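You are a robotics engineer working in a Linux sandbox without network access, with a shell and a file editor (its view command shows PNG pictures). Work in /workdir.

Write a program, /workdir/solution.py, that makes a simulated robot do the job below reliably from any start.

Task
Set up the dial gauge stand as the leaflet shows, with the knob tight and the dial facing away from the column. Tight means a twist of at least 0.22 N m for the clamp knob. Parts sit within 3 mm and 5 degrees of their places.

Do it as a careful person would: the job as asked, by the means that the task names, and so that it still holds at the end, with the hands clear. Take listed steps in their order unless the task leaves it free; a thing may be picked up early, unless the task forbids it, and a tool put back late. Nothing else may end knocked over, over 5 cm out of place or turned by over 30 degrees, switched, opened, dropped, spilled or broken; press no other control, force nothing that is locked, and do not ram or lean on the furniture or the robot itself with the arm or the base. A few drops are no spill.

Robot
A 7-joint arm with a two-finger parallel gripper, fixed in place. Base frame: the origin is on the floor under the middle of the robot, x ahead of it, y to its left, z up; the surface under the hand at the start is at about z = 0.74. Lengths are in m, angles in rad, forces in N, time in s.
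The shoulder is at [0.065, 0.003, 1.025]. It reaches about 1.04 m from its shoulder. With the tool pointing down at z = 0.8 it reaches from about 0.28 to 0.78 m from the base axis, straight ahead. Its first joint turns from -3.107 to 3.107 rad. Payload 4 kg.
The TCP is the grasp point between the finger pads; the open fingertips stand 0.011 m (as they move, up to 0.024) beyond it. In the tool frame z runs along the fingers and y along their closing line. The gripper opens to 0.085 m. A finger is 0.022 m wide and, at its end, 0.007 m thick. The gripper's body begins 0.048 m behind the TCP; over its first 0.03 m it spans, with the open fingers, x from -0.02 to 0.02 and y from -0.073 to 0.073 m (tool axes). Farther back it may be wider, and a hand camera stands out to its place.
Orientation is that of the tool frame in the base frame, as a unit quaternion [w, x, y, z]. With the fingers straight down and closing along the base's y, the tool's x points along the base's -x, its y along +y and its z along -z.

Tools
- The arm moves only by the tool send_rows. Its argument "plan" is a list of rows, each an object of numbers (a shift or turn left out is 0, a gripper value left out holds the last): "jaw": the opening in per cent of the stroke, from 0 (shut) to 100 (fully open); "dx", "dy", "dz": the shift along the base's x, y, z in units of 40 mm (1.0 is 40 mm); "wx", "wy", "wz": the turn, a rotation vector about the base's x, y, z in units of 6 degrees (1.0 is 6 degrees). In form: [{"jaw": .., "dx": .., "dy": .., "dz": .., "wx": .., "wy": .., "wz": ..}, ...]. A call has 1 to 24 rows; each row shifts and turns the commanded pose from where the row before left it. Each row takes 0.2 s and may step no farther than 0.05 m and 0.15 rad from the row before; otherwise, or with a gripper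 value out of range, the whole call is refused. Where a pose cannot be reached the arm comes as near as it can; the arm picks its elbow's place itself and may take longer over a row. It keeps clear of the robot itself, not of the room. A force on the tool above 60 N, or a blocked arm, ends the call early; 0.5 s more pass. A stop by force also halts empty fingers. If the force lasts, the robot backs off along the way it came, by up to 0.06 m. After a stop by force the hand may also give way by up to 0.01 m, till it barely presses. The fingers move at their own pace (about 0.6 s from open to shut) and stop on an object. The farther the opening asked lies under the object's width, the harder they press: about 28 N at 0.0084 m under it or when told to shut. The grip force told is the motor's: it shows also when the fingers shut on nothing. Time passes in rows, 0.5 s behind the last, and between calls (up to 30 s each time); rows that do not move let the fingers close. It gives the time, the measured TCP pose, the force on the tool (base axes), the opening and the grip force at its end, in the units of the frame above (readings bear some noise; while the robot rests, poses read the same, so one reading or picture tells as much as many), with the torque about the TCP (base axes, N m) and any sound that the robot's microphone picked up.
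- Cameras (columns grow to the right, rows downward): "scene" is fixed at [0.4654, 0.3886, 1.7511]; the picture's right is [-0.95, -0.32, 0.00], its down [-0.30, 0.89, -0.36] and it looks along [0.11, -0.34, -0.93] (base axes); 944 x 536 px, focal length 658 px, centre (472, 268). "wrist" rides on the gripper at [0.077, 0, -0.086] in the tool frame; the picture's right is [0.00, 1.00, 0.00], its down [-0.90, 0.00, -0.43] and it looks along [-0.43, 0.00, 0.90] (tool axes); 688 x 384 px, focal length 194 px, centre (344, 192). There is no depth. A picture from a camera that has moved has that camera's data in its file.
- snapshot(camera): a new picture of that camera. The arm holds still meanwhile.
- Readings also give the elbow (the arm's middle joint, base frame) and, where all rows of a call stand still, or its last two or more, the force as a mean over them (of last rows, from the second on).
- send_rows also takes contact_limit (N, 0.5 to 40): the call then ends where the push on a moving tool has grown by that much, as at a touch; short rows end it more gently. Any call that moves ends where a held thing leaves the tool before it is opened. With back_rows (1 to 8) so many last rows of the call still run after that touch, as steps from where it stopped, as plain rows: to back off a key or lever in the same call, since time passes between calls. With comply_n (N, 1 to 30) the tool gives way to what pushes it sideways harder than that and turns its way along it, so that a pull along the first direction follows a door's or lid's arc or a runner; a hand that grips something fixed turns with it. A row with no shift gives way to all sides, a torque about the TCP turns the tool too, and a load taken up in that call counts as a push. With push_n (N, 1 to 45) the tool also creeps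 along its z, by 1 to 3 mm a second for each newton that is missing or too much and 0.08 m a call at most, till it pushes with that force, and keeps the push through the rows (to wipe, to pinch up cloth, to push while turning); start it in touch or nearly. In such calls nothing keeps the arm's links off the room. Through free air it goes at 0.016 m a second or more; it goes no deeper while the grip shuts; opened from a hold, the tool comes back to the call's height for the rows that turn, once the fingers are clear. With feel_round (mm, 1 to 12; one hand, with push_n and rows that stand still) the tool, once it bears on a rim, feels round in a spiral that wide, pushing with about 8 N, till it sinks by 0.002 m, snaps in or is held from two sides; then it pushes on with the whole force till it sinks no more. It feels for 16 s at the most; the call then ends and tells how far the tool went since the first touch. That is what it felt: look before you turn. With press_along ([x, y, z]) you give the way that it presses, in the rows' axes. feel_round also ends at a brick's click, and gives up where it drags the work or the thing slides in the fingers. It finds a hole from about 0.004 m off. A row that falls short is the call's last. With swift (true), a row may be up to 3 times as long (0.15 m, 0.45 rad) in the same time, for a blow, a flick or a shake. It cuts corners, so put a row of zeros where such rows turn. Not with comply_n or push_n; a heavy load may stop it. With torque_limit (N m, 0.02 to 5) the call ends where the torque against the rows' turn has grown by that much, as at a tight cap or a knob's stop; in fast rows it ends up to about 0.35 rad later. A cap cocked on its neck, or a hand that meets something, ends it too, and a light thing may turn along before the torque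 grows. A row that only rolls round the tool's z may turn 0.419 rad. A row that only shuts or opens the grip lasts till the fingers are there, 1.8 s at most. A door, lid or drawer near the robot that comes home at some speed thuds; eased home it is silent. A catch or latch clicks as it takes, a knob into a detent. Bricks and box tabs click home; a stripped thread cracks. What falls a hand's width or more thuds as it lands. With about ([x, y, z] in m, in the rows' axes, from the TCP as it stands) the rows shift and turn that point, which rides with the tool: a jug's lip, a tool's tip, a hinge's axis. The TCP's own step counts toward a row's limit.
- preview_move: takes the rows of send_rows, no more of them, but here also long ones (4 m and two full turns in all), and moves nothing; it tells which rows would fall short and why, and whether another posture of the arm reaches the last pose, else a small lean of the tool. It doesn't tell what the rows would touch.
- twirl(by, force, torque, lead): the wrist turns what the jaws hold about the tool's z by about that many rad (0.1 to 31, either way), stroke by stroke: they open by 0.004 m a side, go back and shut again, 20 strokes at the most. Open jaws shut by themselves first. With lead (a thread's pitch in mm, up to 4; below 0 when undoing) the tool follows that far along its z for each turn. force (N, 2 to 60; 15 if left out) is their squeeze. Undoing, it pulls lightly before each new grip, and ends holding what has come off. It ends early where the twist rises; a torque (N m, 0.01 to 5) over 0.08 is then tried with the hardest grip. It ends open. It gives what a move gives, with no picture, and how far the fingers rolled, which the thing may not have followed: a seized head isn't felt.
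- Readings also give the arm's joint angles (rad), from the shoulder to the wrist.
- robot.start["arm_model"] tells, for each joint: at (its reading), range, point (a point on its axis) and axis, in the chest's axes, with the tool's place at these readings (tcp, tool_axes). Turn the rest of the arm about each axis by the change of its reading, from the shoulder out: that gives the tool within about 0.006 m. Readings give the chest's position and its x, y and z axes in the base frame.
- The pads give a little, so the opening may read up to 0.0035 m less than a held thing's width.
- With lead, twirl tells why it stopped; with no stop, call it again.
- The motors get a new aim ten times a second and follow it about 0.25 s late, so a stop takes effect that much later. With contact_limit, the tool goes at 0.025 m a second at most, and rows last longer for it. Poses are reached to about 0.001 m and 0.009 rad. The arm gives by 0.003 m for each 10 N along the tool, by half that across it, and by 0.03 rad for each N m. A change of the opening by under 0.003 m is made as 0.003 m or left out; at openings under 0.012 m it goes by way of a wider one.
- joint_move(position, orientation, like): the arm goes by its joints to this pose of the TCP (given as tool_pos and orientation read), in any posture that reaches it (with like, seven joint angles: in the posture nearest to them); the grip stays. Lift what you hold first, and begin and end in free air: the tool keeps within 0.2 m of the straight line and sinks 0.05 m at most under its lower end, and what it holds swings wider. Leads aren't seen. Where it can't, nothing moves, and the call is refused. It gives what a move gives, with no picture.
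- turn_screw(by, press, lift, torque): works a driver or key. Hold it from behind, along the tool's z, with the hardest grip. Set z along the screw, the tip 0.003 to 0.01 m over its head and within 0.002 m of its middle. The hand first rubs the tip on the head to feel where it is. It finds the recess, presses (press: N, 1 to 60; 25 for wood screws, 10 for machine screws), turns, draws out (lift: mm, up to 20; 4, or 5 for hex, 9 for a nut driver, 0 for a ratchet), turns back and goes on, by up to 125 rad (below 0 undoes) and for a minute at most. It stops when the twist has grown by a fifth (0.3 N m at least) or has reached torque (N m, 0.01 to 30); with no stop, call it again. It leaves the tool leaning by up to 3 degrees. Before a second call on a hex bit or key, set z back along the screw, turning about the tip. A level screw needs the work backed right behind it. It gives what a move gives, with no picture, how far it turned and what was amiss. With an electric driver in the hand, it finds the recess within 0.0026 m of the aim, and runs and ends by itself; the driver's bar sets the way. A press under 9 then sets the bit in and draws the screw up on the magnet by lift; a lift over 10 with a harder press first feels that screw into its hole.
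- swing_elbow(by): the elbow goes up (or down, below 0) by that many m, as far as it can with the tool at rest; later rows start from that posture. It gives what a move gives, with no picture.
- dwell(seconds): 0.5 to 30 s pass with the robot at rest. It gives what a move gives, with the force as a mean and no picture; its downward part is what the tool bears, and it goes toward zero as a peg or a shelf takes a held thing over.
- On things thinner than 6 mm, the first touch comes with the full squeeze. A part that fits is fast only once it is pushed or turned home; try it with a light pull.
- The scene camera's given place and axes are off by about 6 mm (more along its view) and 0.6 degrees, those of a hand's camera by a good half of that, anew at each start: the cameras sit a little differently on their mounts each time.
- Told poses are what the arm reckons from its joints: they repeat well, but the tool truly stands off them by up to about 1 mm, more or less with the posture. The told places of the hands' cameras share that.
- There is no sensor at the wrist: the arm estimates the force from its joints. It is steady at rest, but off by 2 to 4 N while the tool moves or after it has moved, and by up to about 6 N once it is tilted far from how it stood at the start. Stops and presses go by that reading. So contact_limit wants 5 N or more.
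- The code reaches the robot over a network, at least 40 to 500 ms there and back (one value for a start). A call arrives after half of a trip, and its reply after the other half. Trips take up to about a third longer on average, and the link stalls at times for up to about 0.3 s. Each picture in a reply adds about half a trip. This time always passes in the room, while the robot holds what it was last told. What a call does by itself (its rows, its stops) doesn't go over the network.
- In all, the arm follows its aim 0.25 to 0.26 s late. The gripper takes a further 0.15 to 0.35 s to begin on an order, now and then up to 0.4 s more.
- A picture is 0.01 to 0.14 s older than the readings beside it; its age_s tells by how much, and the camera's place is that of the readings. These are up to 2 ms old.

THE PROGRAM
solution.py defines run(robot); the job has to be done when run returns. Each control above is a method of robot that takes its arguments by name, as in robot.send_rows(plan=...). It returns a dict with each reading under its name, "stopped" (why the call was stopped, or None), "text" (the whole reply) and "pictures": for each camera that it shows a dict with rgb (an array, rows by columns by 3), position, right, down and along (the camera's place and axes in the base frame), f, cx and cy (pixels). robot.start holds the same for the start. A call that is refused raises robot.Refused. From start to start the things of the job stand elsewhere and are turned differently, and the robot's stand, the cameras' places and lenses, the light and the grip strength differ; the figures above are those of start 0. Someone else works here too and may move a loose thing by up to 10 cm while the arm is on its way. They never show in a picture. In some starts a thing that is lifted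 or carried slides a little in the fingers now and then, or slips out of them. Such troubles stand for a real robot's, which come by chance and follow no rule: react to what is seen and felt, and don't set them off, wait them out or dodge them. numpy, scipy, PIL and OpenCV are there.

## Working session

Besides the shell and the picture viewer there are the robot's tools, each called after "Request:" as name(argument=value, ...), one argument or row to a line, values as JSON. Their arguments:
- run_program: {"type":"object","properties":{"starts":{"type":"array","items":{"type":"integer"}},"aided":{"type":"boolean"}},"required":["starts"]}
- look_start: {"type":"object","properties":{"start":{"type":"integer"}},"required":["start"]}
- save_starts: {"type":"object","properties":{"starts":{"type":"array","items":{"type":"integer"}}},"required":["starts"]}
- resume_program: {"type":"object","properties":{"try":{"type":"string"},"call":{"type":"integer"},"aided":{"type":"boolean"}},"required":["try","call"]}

Start 0 reads:
clock: 0.0
tool_pos: [0.4589, -0.0409, 1.0993]
orientation: [0.001, 0.001, 1.0, 0.002]
force: [0.0, 0.0, 0.0]
moment: [0.0, 0.0, 0.0]
width: 0.0851
finger_force: 0.0
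joint angles: [2.133, -0.749, 1.353, 1.478, 0.749, 1.784, 2.48]
elbow: [0.2191, -0.2331, 1.337]
chest position: [-0.0001, 0.0001, 1.0249]
chest axes: [[1.0, 0.0004, 0.0], [-0.0004, 1.0, 0.0], [0.0, 0.0, 1.0]]
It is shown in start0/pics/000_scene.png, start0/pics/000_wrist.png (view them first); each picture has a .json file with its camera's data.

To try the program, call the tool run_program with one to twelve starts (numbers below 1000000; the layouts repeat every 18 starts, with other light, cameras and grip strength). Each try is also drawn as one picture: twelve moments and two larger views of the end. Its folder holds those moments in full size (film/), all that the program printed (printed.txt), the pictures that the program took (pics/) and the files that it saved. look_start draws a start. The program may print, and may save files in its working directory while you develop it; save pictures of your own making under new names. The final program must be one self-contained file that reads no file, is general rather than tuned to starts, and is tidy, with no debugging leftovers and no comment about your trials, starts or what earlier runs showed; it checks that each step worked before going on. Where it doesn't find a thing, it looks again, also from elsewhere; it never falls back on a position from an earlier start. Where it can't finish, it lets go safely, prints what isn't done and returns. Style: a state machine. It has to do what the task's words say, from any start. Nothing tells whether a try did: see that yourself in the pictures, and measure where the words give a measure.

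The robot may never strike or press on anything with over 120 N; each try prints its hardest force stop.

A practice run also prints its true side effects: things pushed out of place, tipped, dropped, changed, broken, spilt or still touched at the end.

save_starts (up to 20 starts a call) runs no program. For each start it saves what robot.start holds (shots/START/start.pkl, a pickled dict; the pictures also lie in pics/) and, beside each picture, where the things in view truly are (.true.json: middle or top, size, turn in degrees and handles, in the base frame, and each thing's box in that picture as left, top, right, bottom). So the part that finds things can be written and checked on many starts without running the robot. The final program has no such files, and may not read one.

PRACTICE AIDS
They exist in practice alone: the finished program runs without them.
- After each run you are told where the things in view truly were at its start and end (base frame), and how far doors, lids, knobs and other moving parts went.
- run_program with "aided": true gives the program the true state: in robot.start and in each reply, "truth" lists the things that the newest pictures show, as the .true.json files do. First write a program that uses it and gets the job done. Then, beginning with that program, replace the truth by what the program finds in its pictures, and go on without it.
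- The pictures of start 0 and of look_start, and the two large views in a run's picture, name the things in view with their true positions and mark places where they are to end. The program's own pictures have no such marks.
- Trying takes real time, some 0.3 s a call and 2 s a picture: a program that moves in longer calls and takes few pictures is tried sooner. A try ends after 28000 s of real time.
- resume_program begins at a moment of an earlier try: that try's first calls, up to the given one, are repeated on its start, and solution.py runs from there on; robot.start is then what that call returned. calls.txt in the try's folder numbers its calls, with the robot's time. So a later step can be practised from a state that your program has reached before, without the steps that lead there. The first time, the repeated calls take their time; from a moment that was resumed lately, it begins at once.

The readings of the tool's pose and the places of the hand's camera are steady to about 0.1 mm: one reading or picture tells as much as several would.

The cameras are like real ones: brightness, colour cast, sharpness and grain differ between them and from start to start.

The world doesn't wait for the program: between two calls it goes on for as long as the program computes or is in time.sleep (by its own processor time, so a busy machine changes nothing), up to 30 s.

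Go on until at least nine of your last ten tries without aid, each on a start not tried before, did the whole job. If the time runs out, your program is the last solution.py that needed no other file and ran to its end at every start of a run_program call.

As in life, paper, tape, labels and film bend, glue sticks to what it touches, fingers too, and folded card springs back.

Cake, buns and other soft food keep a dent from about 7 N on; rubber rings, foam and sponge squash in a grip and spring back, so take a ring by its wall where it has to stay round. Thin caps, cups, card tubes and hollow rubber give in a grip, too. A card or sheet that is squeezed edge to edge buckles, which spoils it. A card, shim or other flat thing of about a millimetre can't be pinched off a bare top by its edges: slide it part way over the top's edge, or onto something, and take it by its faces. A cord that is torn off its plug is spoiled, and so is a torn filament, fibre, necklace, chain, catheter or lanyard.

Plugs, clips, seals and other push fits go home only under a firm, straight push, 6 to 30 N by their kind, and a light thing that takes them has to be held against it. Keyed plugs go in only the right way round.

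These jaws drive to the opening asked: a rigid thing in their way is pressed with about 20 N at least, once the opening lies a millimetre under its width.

```bash
cd /workdir; ls -laR . | head -50; cat start0/pics/*.json; nproc; free -g; python3 --version
```

```text
.:
total 16
drwxr-xr-x  4 agent agent 4096 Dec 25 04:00 .
drwxr-xr-x 22 root  root  4096 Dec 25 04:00 ..
drwxr-xr-x  2 agent agent 4096 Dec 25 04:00 pics
drwxr-xr-x  3 agent agent 4096 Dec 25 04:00 start0

./pics:
total 8
drwxr-xr-x 2 agent agent 4096 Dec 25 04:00 .
drwxr-xr-x 4 agent agent 4096 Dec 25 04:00 ..

./start0:
total 12
drwxr-xr-x 3 agent agent 4096 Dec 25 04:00 .
drwxr-xr-x 4 agent agent 4096 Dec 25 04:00 ..
drwxr-xr-x 2 agent agent 4096 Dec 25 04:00 pics

./start0/pics:
total 1064
drwxr-xr-x 2 agent agent   4096 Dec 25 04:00 .
drwxr-xr-x 3 agent agent   4096 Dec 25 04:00 ..
-rw-r--r-- 1 agent agent    198 Jan  1  1970 000_scene.json
-rw-r--r-- 1 agent agent 685352 Jan  1  1970 000_scene.png
-rw-r--r-- 1 agent agent    196 Jan  1  1970 000_wrist.json
-rw-r--r-- 1 agent agent 384284 Jan  1  1970 000_wrist.png
{"position": [0.4654, 0.3886, 1.7511], "right": [-0.9475, -0.3198, 0.0], "down": [-0.299, 0.8856, -0.3554], "along": [0.1137, -0.3367, -0.9347], "f": 657.7, "cx": 472.0, "cy": 268.0, "age_s": 0.026}{"position": [0.3816, -0.0405, 1.1851], "right": [0.0024, 1.0, 0.0034], "down": [0.9016, -0.0037, 0.4328], "along": [0.4328, 0.0021, -0.9016], "f": 193.9, "cx": 344.0, "cy": 192.0, "age_s": 0.042}2
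               total        used        free      shared  buff/cache   available
Mem:               3           0           3           0           0           3
Swap:              0           0           0
Python 3.13.15
```

View /workdir/start0/pics/000_scene.png

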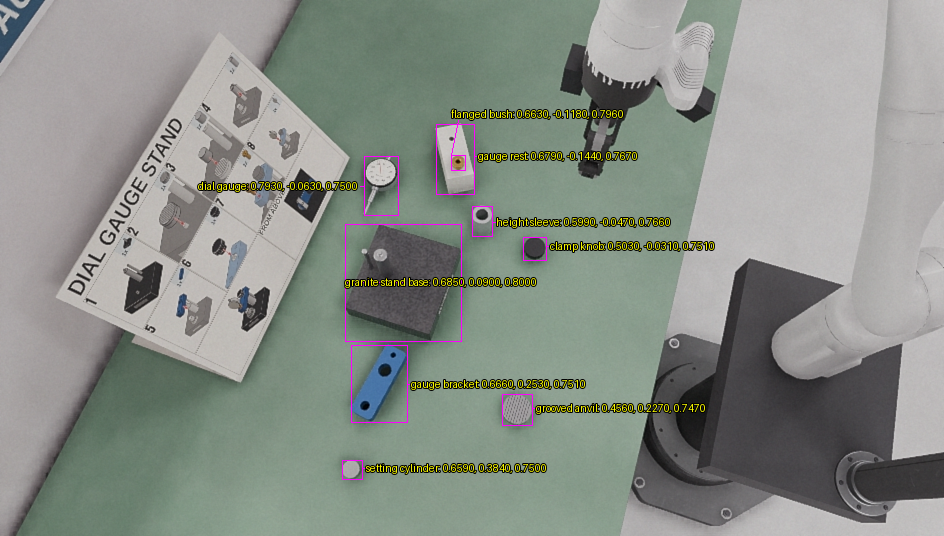

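View /workdir/start0/pics/000_wrist.png

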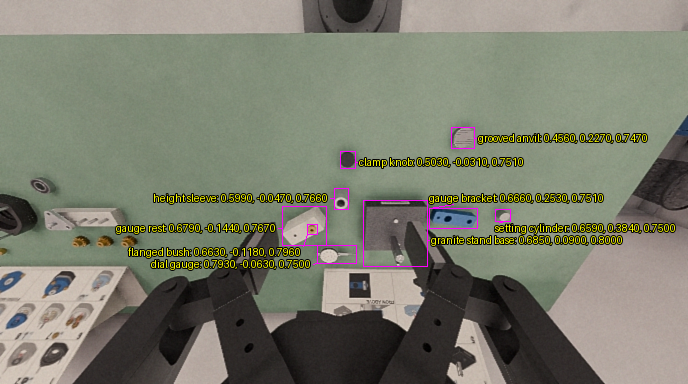

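Request:
save_starts(
  starts=[0,1,2,3,4,5,6,7,8,9,10,11,12,13,14,15,16,17],
)

```text
shots/0: start.pkl, pics/000_scene.true.json, pics/000_wrist.true.json
shots/1: start.pkl, pics/000_scene.true.json, pics/000_wrist.true.json
shots/2: start.pkl, pics/000_scene.true.json, pics/000_wrist.true.json
shots/3: start.pkl, pics/000_scene.true.json, pics/000_wrist.true.json
shots/4: start.pkl, pics/000_scene.true.json, pics/000_wrist.true.json
shots/5: start.pkl, pics/000_scene.true.json, pics/000_wrist.true.json
shots/6: start.pkl, pics/000_scene.true.json, pics/000_wrist.true.json
shots/7: start.pkl, pics/000_scene.true.json, pics/000_wrist.true.json
shots/8: start.pkl, pics/000_scene.true.json, pics/000_wrist.true.json
shots/9: start.pkl, pics/000_scene.true.json, pics/000_wrist.true.json
shots/10: start.pkl, pics/000_scene.true.json, pics/000_wrist.true.json
shots/11: start.pkl, pics/000_scene.true.json, pics/000_wrist.true.json
shots/12: start.pkl, pics/000_scene.true.json, pics/000_wrist.true.json
shots/13: start.pkl, pics/000_scene.true.json, pics/000_wrist.true.json
shots/14: start.pkl, pics/000_scene.true.json, pics/000_wrist.true.json
shots/15: start.pkl, pics/000_scene.true.json, pics/000_wrist.true.json
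shots/16: start.pkl, pics/000_scene.true.json, pics/000_wrist.true.json
shots/17: start.pkl, pics/000_scene.true.json, pics/000_wrist.true.json
```

```bash
cd /workdir; ls -R shots | head -30; cat shots/0/pics/*.true.json; python3 -c "
import pickle
d=pickle.load(open('shots/0/start.pkl','rb'))
for k,v in d.items():
    if k!='pictures': print(k,':',v)
print({k:{a:(b.shape if hasattr(b,'shape') else b) for a,b in v.items()} for k,v in d['pictures'].items()})
"; pip list 2>/dev/null
```

```text
shots:
0
1
10
11
12
13
14
15
16
17
2
3
4
5
6
7
8
9

shots/0:
pics
start.pkl

shots/0/pics:
000_scene.json
000_scene.png
000_scene.true.json
000_wrist.json
000_wrist.png
{"time_s": 0.0, "things": [{"name": "grooved anvil", "centre": [0.456, 0.227, 0.747], "size": [0.044, 0.044, 0.014], "yaw": -89.0, "tilt": 0, "foot_top_z": [0.74, 0.754], "box": [502, 394, 532, 425]}, {"name": "setting cylinder", "centre": [0.659, 0.384, 0.75], "size": [0.025, 0.025, 0.02], "yaw": 163.0, "tilt": 0, "foot_top_z": [0.74, 0.76], "box": [342, 460, 362, 479]}, {"name": "height sleeve", "centre": [0.599, -0.047, 0.766], "size": [0.032, 0.032, 0.052], "yaw": -42.0, "tilt": 0, "foot_top_z": [0.74, 0.792], "box": [472, 206, 492, 236]}, {"name": "gauge bracket", "centre": [0.666, 0.253, 0.751], "size": [0.036, 0.114, 0.022], "yaw": 171.0, "tilt": 0, "foot_top_z": [0.74, 0.762], "box": [351, 345, 407, 422]}, {"name": "flanged bush", "centre": [0.663, -0.118, 0.796], "size": [0.022, 0.022, 0.028], "yaw": -59.0, "tilt": 0, "foot_top_z": [0.782, 0.81], "box": [451, 155, 465, 170]}, {"name": "dial gauge", "centre": [0.793, -0.063, 0.75], "size": [0.056, 0.02, 0.117], "yaw": 180.0, "tilt": 90, "foot_top_z": [0.74, 0.76], "box": [364, 156, 398, 215]}, {"name": "clamp knob", "centre": [0.503, -0.031, 0.751], "size":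 [0.036, 0.036, 0.022], "yaw": 143.0, "tilt": 0, "foot_top_z": [0.74, 0.762], "box": [523, 237, 546, 260]}, {"name": "gauge rest", "centre": [0.679, -0.144, 0.767], "size": [0.1, 0.044, 0.054], "yaw": -59.0, "tilt": 0, "foot_top_z": [0.74, 0.794], "box": [436, 124, 474, 194]}, {"name": "granite stand base", "centre": [0.685, 0.09, 0.8], "size": [0.15, 0.14, 0.121], "yaw": -90.0, "tilt": 0, "foot_top_z": [0.74, 0.861], "box": [345, 224, 461, 341]}]}{"time_s": 0.0, "things": [{"name": "grooved anvil", "centre": [0.456, 0.227, 0.747], "size": [0.044, 0.044, 0.014], "yaw": -89.0, "tilt": 0, "foot_top_z": [0.74, 0.754], "box": [451, 127, 474, 148]}, {"name": "setting cylinder", "centre": [0.659, 0.384, 0.75], "size": [0.025, 0.025, 0.02], "yaw": 163.0, "tilt": 0, "foot_top_z": [0.74, 0.76], "box": [495, 209, 510, 221]}, {"name": "height sleeve", "centre": [0.599, -0.047, 0.766], "size": [0.032, 0.032, 0.052], "yaw": -42.0, "tilt": 0, "foot_top_z": [0.74, 0.792], "box": [334, 188, 348, 209]}, {"name": "gauge bracket", "centre": [0.666, 0.253, 0.751], "size": [0.036, 0.114, 0.022], "yaw": 171.0, "tilt": 0, "foot_top_z": [0.74, 0.762], "box": [429, 208, 477, 228]}, {"name": "flanged bush", "centre": [0.663, -0.118, 0.796], "size": [0.022, 0.022, 0.028], "yaw": -59.0, "tilt": 0, "foot_top_z": [0.782, 0.81], "box": [307, 224, 317, 234]}, {"name": "dial gauge", "centre": [0.793, -0.063, 0.75], "size": [0.056, 0.02, 0.117], "yaw": 180.0, "tilt": 90, "foot_top_z": [0.74, 0.76], "box": [317, 245, 356, 263]}, {"name": "clamp knob", "centre": [0.503, -0.031, 0.751], "size": [0.036, 0.036, 0.022], "yaw": 143.0, "tilt": 0, "foot_top_z": [0.74, 0.762], "box": [340, 151, 355, 168]}, {"name": "gauge rest", "centre": [0.679, -0.144, 0.767], "size": [0.1, 0.044, 0.054], "yaw": -59.0, "tilt": 0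, "foot_top_z": [0.74, 0.794], "box": [282, 206, 326, 245]}, {"name": "granite stand base", "centre": [0.685, 0.09, 0.8], "size": [0.15, 0.14, 0.121], "yaw": -90.0, "tilt": 0, "foot_top_z": [0.74, 0.861], "box": [363, 200, 427, 266]}]}stopped : None
text : clock: 0.0
tool_pos: [0.4589, -0.0409, 1.0993]
orientation: [0.001, 0.001, 1.0, 0.002]
force: [0.0, 0.0, 0.0]
moment: [0.0, 0.0, 0.0]
width: 0.0851
finger_force: 0.0
joint angles: [2.133, -0.749, 1.353, 1.478, 0.749, 1.784, 2.48]
elbow: [0.2191, -0.2331, 1.337]
chest position: [-0.0001, 0.0001, 1.0249]
chest axes: [[1.0, 0.0004, 0.0], [-0.0004, 1.0, 0.0], [0.0, 0.0, 1.0]]
clock : 0.0
tool_pos : [0.4589, -0.0409, 1.0993]
orientation : [0.001, 0.001, 1.0, 0.002]
force : [0.0, 0.0, 0.0]
moment : [0.0, 0.0, 0.0]
width : 0.0851
finger_force : 0.0
joint angles : [2.133, -0.749, 1.353, 1.478, 0.749, 1.784, 2.48]
elbow : [0.2191, -0.2331, 1.337]
chest position : [-0.0001, 0.0001, 1.0249]
chest axes : [[1.0, 0.0004, 0.0], [-0.0004, 1.0, 0.0], [0.0, 0.0, 1.0]]
arm_model : {'at': [2.13209, -0.74927, 1.35298, 1.47777, 0.74805, 1.78285, 2.48081], 'range': [[-3.05433, 3.05433], [-2.19911, 2.19911], [-3.05433, 3.05433], [0.03491, 2.53073], [-3.05433, 3.05433], [-2.04204, 2.04204], [-3.05433, 3.05433]], 'point': [[0.06, 0.0, -0.1284], [0.0645, 0.0029, 0.0], [0.1462, -0.1151, 0.154], [0.2189, -0.2333, 0.3123], [0.3764, -0.1057, 0.3613], [0.4581, -0.0422, 0.384], [0.4585, -0.0416, 0.2165]], 'axis': [[0.0, 0.0, 1.0], [-0.8466, -0.5322, 0.0], [-0.3625, 0.5767, -0.7321], [-0.5634, 0.4902, 0.6651], [-0.7728, -0.5972, -0.2145], [-0.6116, 0.7911, 0.001], [-0.0026, -0.0033, 1.0]], 'slides': [False, False, False, False, False, False, False], 'tcp': [0.4588, -0.0411, 0.0745], 'tool_axes': [[-1.0, 0.0027, -0.0026], [0.0027, 1.0, 0.0033], [0.0026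, 0.0033, -1.0]]}
{'scene': {'position': (3,), 'right': (3,), 'down': (3,), 'along': (3,), 'f': 657.7, 'cx': 472.0, 'cy': 268.0, 'age_s': 0.026, 'rgb': (536, 944, 3)}, 'wrist': {'position': (3,), 'right': (3,), 'down': (3,), 'along': (3,), 'f': 193.9, 'cx': 344.0, 'cy': 192.0, 'age_s': 0.042, 'rgb': (384, 688, 3)}}
```

```bash
cd /workdir; mkdir -p v; python3 -c "
import pickle,cv2,numpy as np
print(cv2.__version__, np.__version__)
ims=[pickle.load(open(f'shots/{i}/start.pkl','rb'))['pictures']['scene']['rgb'] for i in range(18)]
print([im.shape for im in ims])
for k in range(3):
    sub=[cv2.resize(im,(944,536)) for im in ims[k*6:k*6+6]]
    M=np.vstack([np.hstack(sub[j*2:j*2+2]) for j in range(3)])
    cv2.imwrite(f'v/sc{k}.png',M[:,:,::-1])
im=ims[0][20:400,40:370]
cv2.imwrite('v/leaf0.png',cv2.resize(np.rot90(im,-1),None,fx=4,fy=4,interpolation=cv2.INTER_CUBIC)[:,:,::-1])
"; python3 -c "import scipy; print(scipy.__version__)"; python3 -c "import torch"; python3 -c "import mujoco"; python3 -c "import matplotlib"
```

```text
4.12.0 2.3.5
[(536, 944, 3), (536, 944, 3), (536, 944, 3), (536, 944, 3), (536, 944, 3), (536, 944, 3), (536, 944, 3), (536, 944, 3), (536, 944, 3), (536, 944, 3), (536, 944, 3), (536, 944, 3), (536, 944, 3), (536, 944, 3), (536, 944, 3), (536, 944, 3), (536, 944, 3), (536, 944, 3)]
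1.16.1Traceback (most recent call last):
  File "<string>", line 1, in <module>
    import torch
ModuleNotFoundError: No module named 'torch'
Traceback (most recent call last):
  File "<string>", line 1, in <module>
    import matplotlib
ModuleNotFoundError: No module named 'matplotlib'
```

View /workdir/v/leaf0.png

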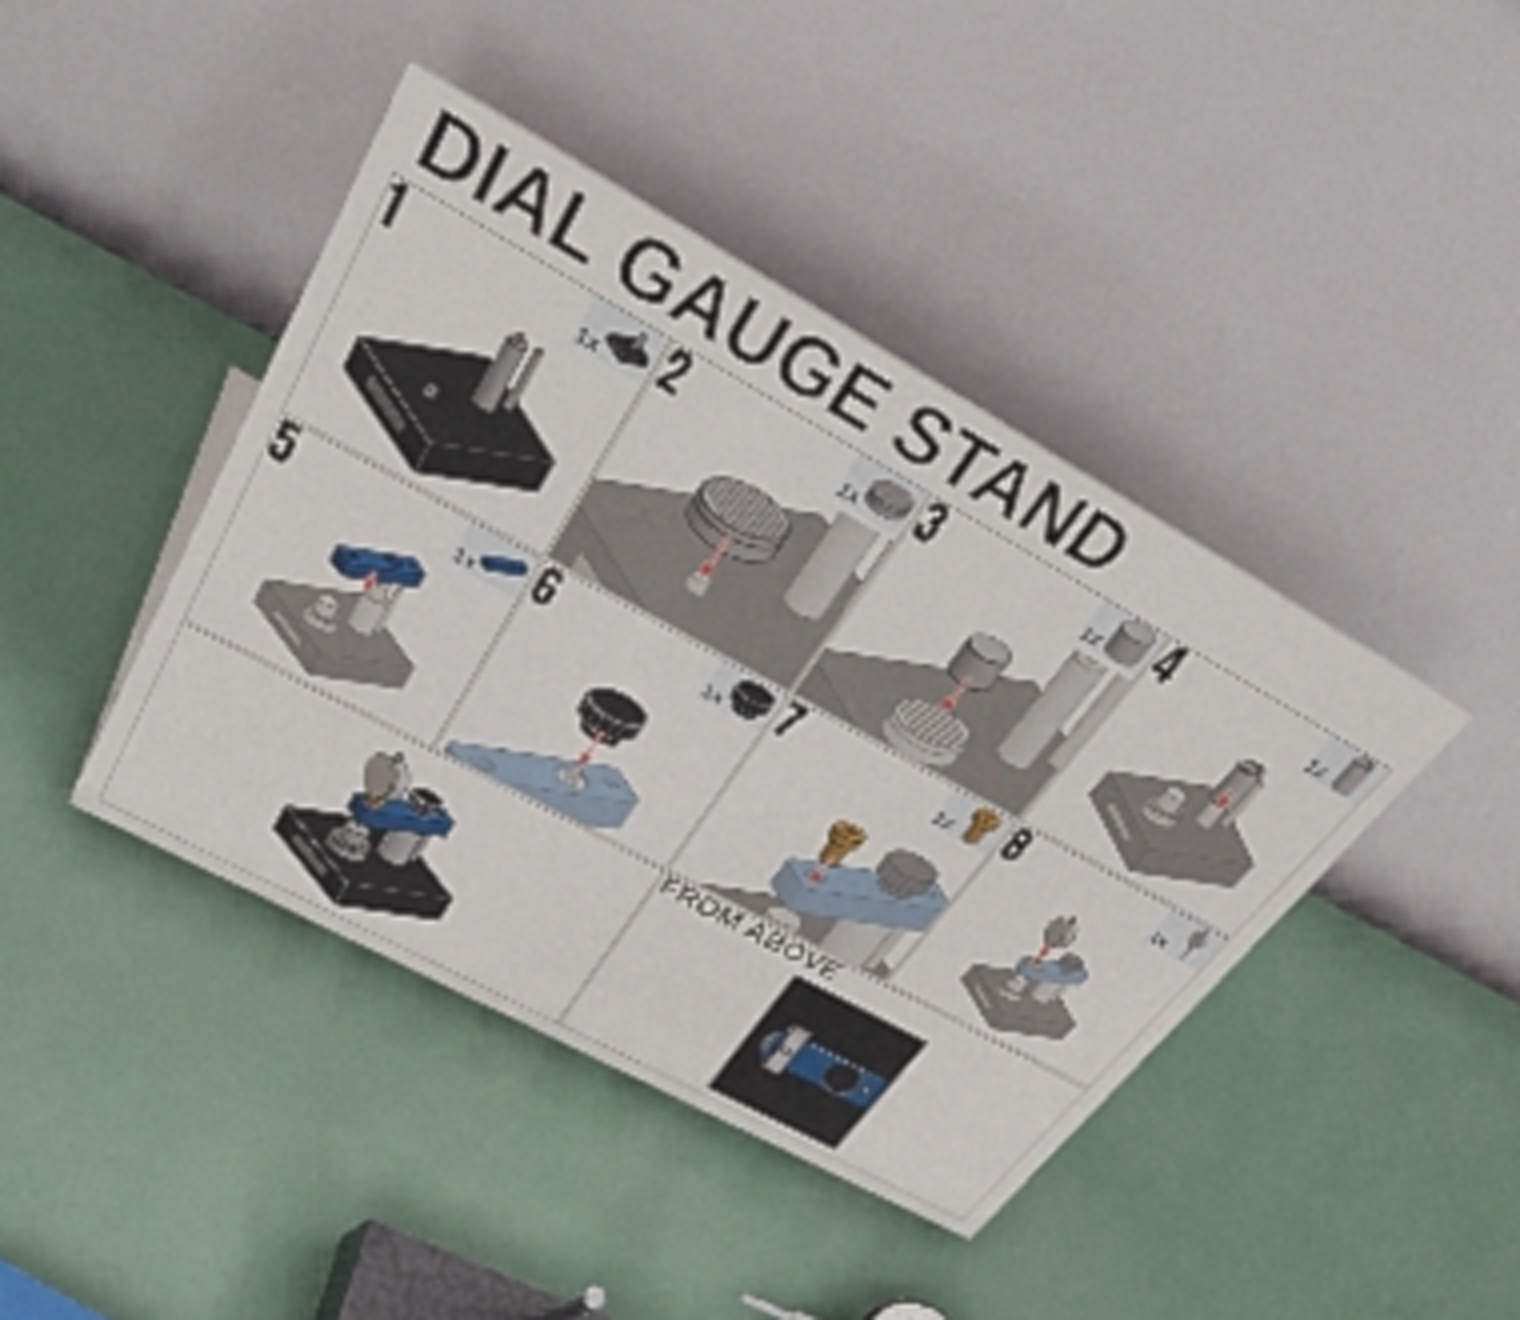

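View /workdir/v/sc0.png

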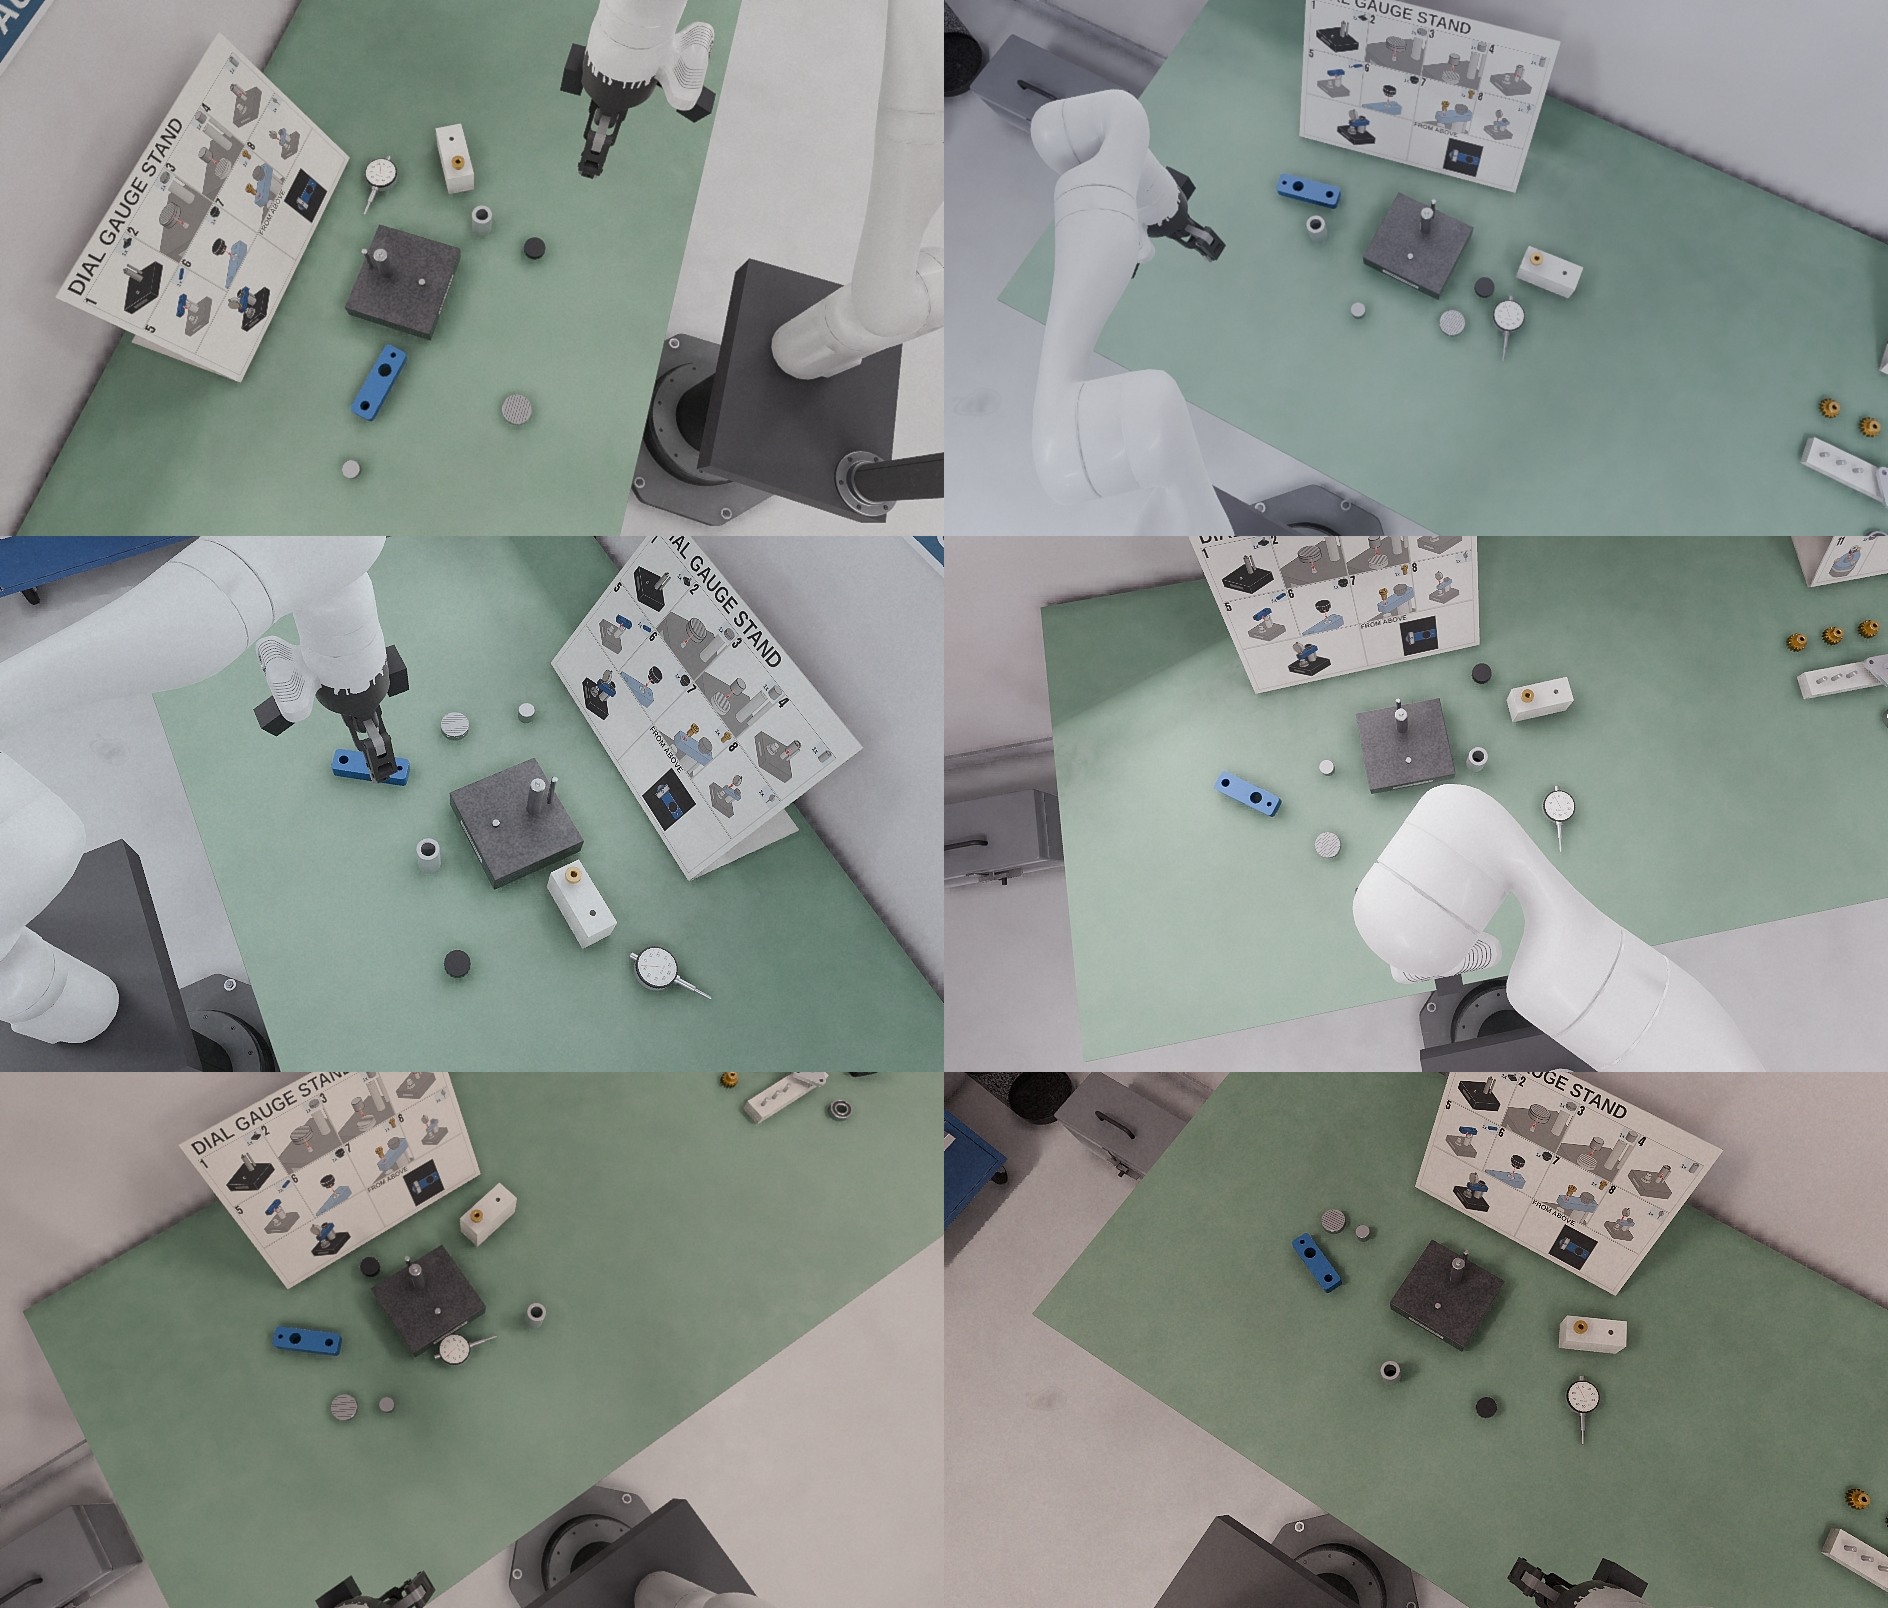

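View /workdir/v/sc1.png

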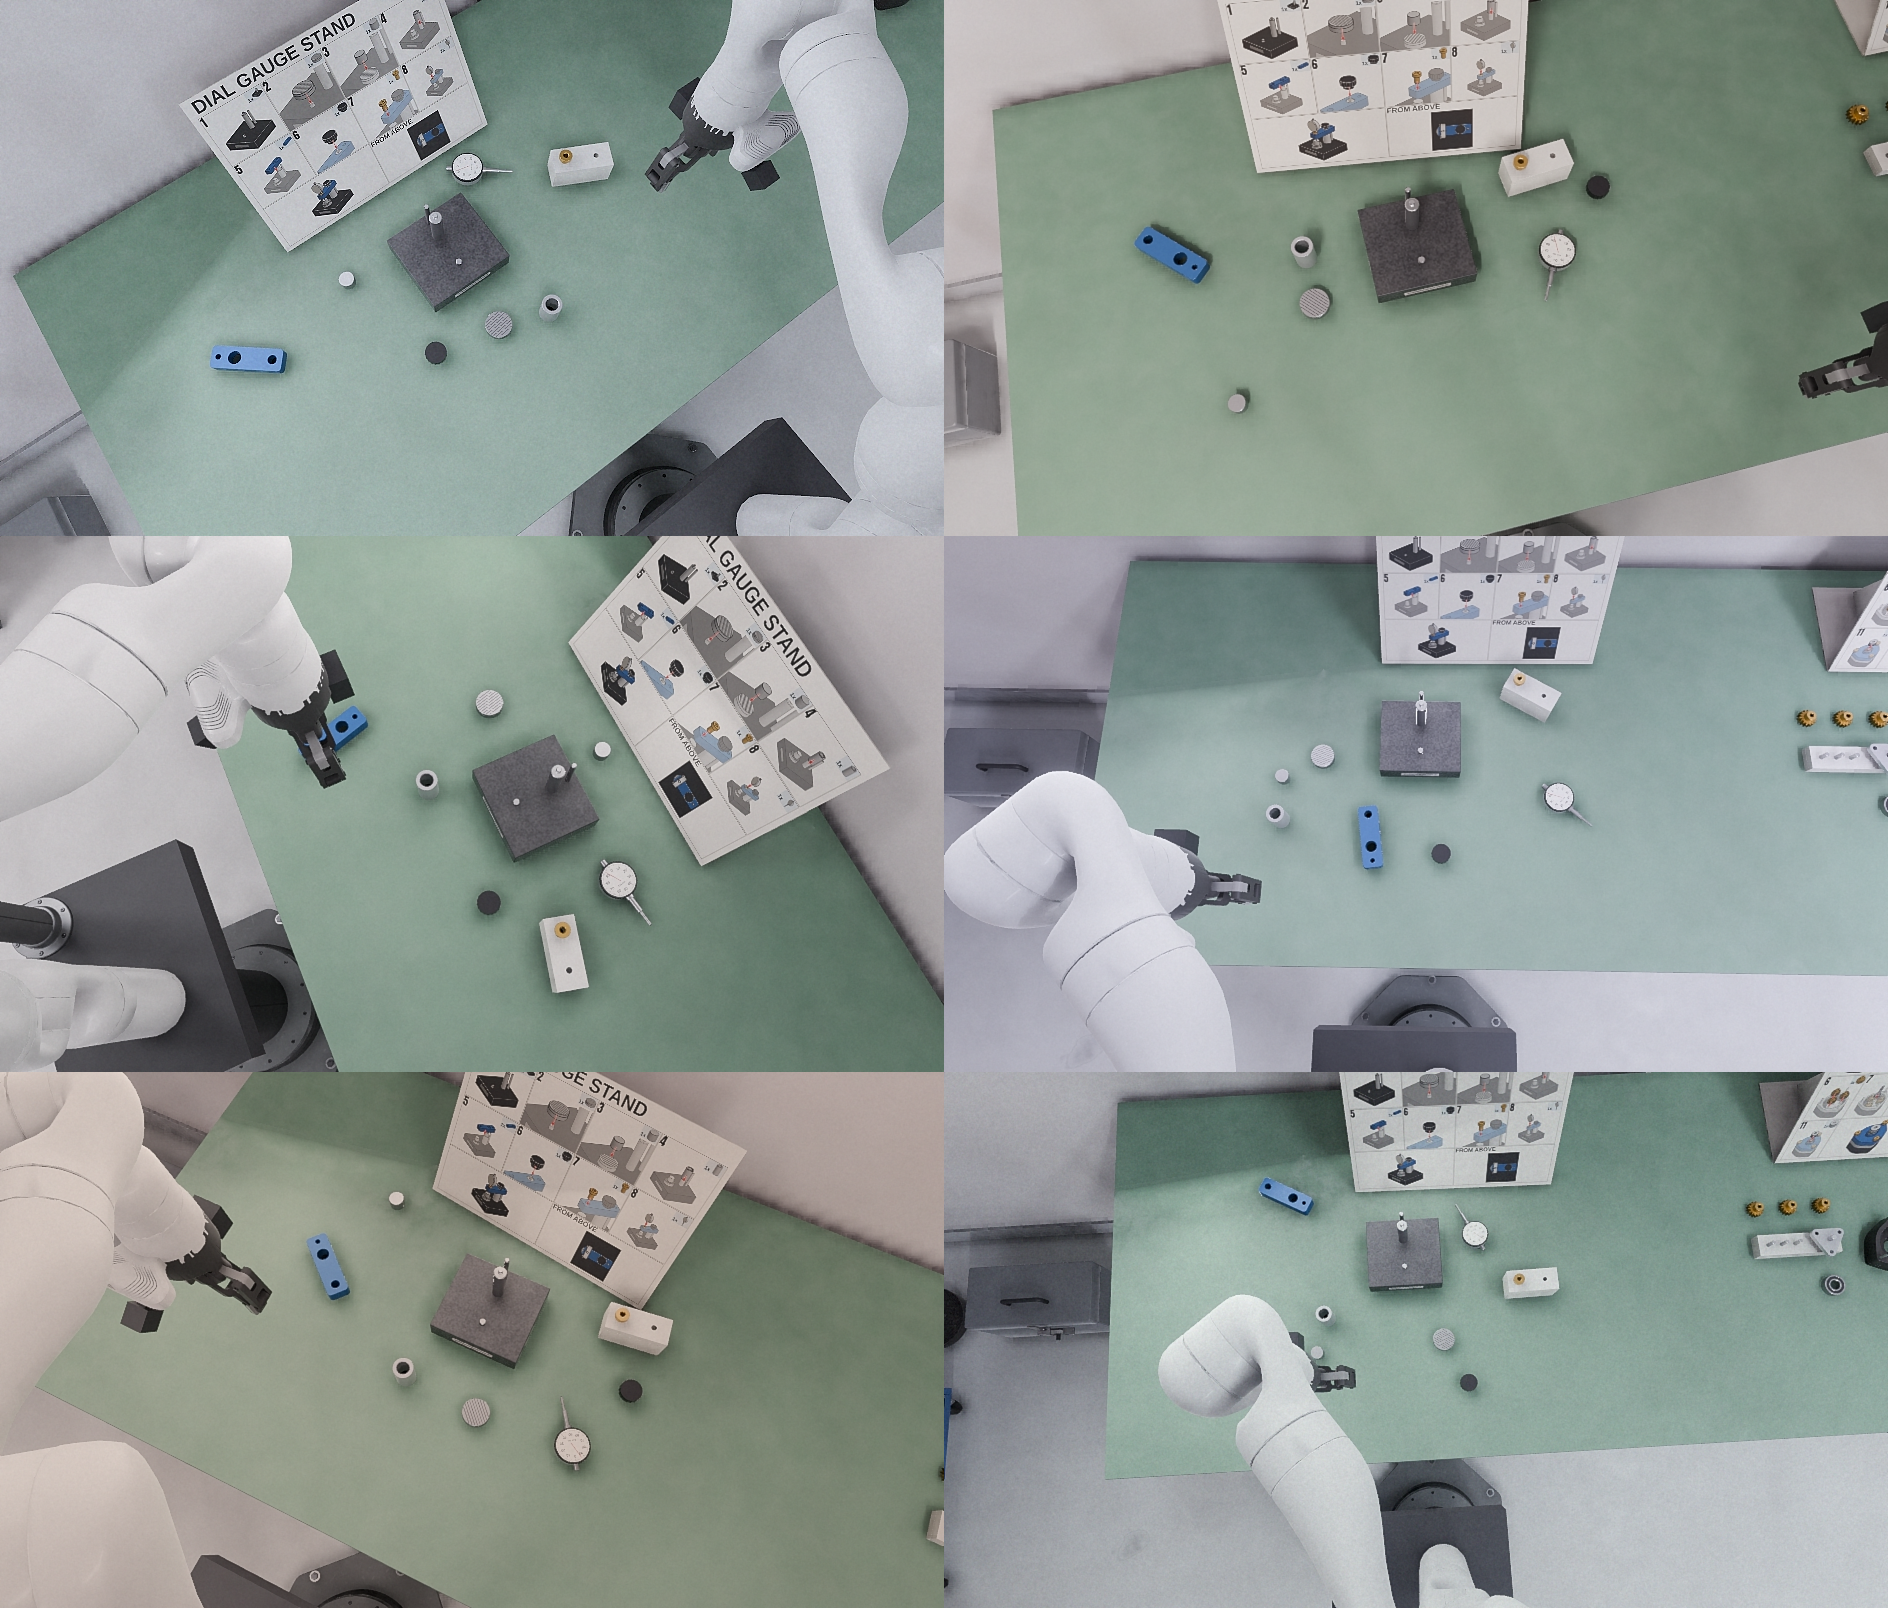

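View /workdir/v/sc2.png

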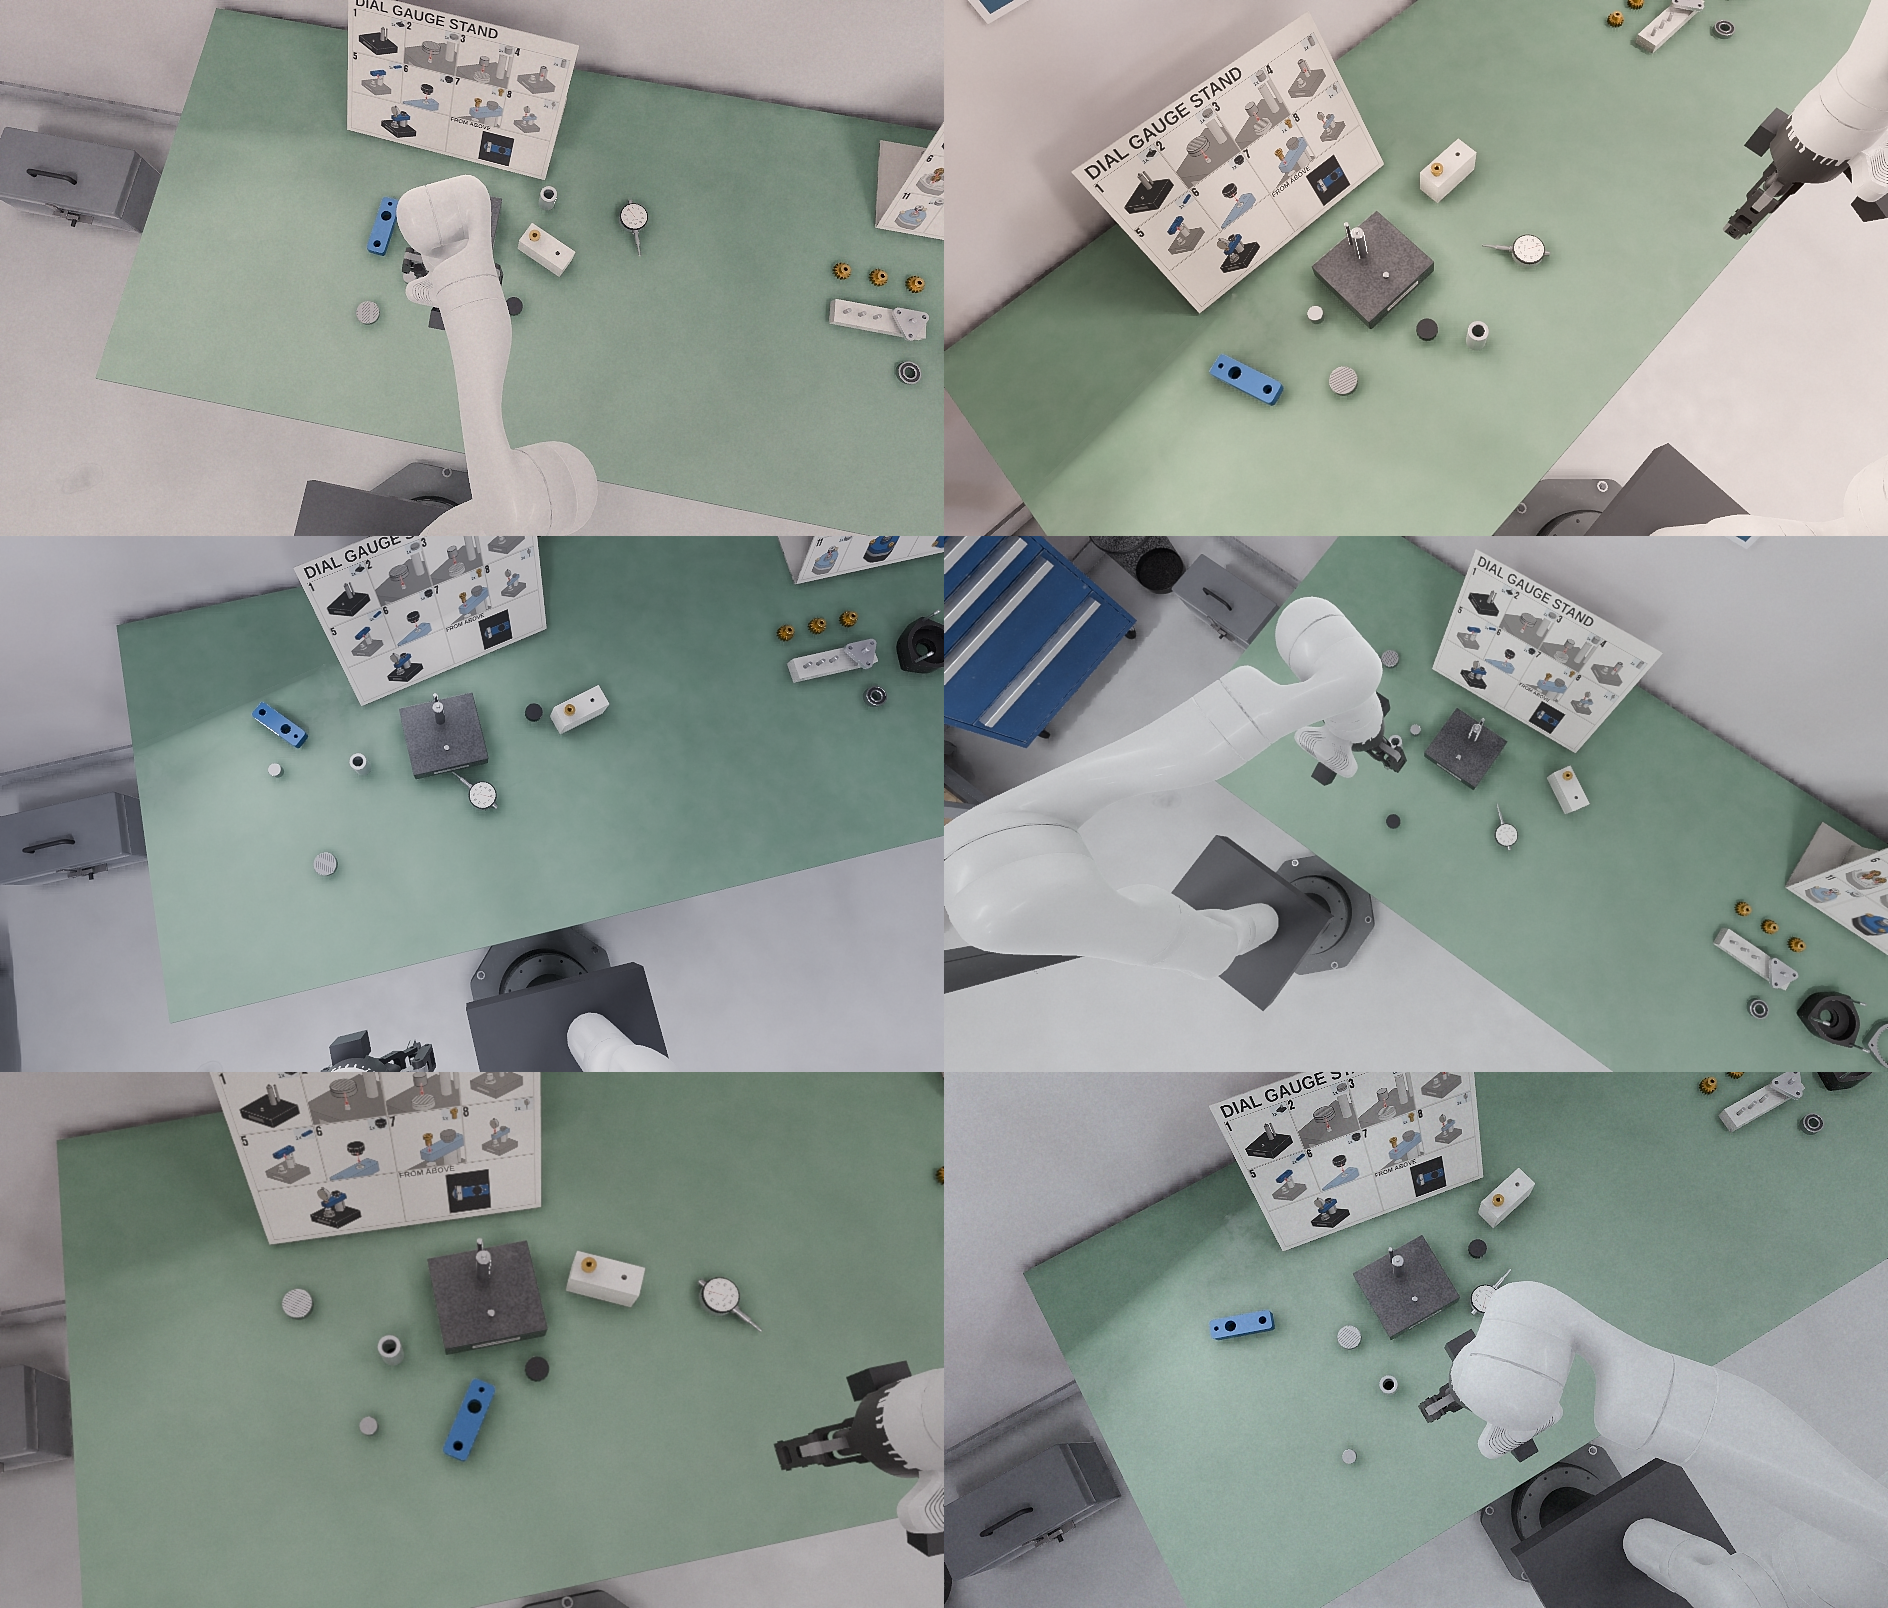

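```bash
cd /workdir; cat > tt.py <<'E'
import json,pickle,numpy as np
short={'grooved anvil':'anv','setting cylinder':'cyl','height sleeve':'slv','gauge bracket':'brk','flanged bush':'bush','dial gauge':'dial','clamp knob':'knob','gauge rest':'rest','granite stand base':'base'}
for i in range(18):
    d=pickle.load(open(f'shots/{i}/start.pkl','rb'))
    T={}
    for c in('scene','wrist'):
        for t in json.load(open(f'shots/{i}/pics/000_{c}.true.json'))['things']: T[t['name']]=t
    s=d['pictures']['scene'];w=d['pictures']['wrist']
    print(i,'tcp',d['tool_pos'],'q',d['orientation'],'chest',d['chest position'][2],'f',s['f'],w['f'],'cam',np.round(s['position'],2),'z',T['granite stand base']['foot_top_z'])
    print('    ',' '.join(f"{short.get(n,n)}({t['centre'][0]:.2f},{t['centre'][1]:.2f},{t['yaw']:.0f})" for n,t in sorted(T.items())))
    if i==0: S={n:t['size'] for n,t in T.items()}
    for n,t in T.items():
        if S.get(n)!=t['size']: print('   size',n,t['size'])
E
python3 tt.py
```

```text
0 tcp [0.4589, -0.0409, 1.0993] q [0.001, 0.001, 1.0, 0.002] chest 1.0249 f 657.7 193.9 cam [0.47 0.39 1.75] z [0.74, 0.861]
     knob(0.50,-0.03,143) dial(0.79,-0.06,180) bush(0.66,-0.12,-59) brk(0.67,0.25,171) rest(0.68,-0.14,-59) base(0.69,0.09,-90) anv(0.46,0.23,-89) slv(0.60,-0.05,-42) cyl(0.66,0.38,163)
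1 tcp [0.4554, 0.2966, 1.0332] q [0.0, -0.002, 1.0, -0.001] chest 1.0248 f 736.3 193.9 cam [ 0.28 -0.14  1.99] z [0.74, 0.861]
     knob(0.67,-0.10,-89) dial(0.62,-0.16,-72) bush(0.74,-0.16,-86) brk(0.69,0.27,12) base(0.69,0.04,-90) anv(0.59,-0.07,-8) slv(0.63,0.21,84) cyl(0.53,0.08,-95)
2 tcp [0.5078, 0.046, 1.0246] q [0.0, -0.001, 1.0, 0.001] chest 1.0248 f 736.3 193.9 cam [ 0.43 -0.39  1.72] z [0.74, 0.861]
     knob(0.52,-0.16,146) dial(0.77,-0.29,35) bush(0.71,-0.13,-89) brk(0.53,0.17,-125) rest(0.71,-0.16,-89) base(0.69,-0.01,-90) anv(0.68,0.18,-27) slv(0.55,-0.01,-138) cyl(0.79,0.16,85)
3 tcp [0.4312, 0.1605, 1.1001] q [0.0, 0.0, 1.0, 0.0] chest 1.0248 f 564.9 193.9 cam [0.42 0.17 1.73] z [0.74, 0.861]
     knob(0.79,-0.02,-125) dial(0.51,-0.10,-100) bush(0.72,-0.08,-88) brk(0.66,0.43,143) base(0.69,0.14,-90) anv(0.54,0.30,-58) slv(0.64,0.02,23) cyl(0.68,0.28,-139)Traceback (most recent call last):
  File "/workdir/tt.py", line 9, in <module>
    print(i,'tcp',d['tool_pos'],'q',d['orientation'],'chest',d['chest position'][2],'f',s['f'],w['f'],'cam',np.round(s['position'],2),'z',T['granite stand base']['foot_top_z'])
                                                                                                                                          ~^^^^^^^^^^^^^^^^^^^^^^
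KeyError: 'granite stand base'
```

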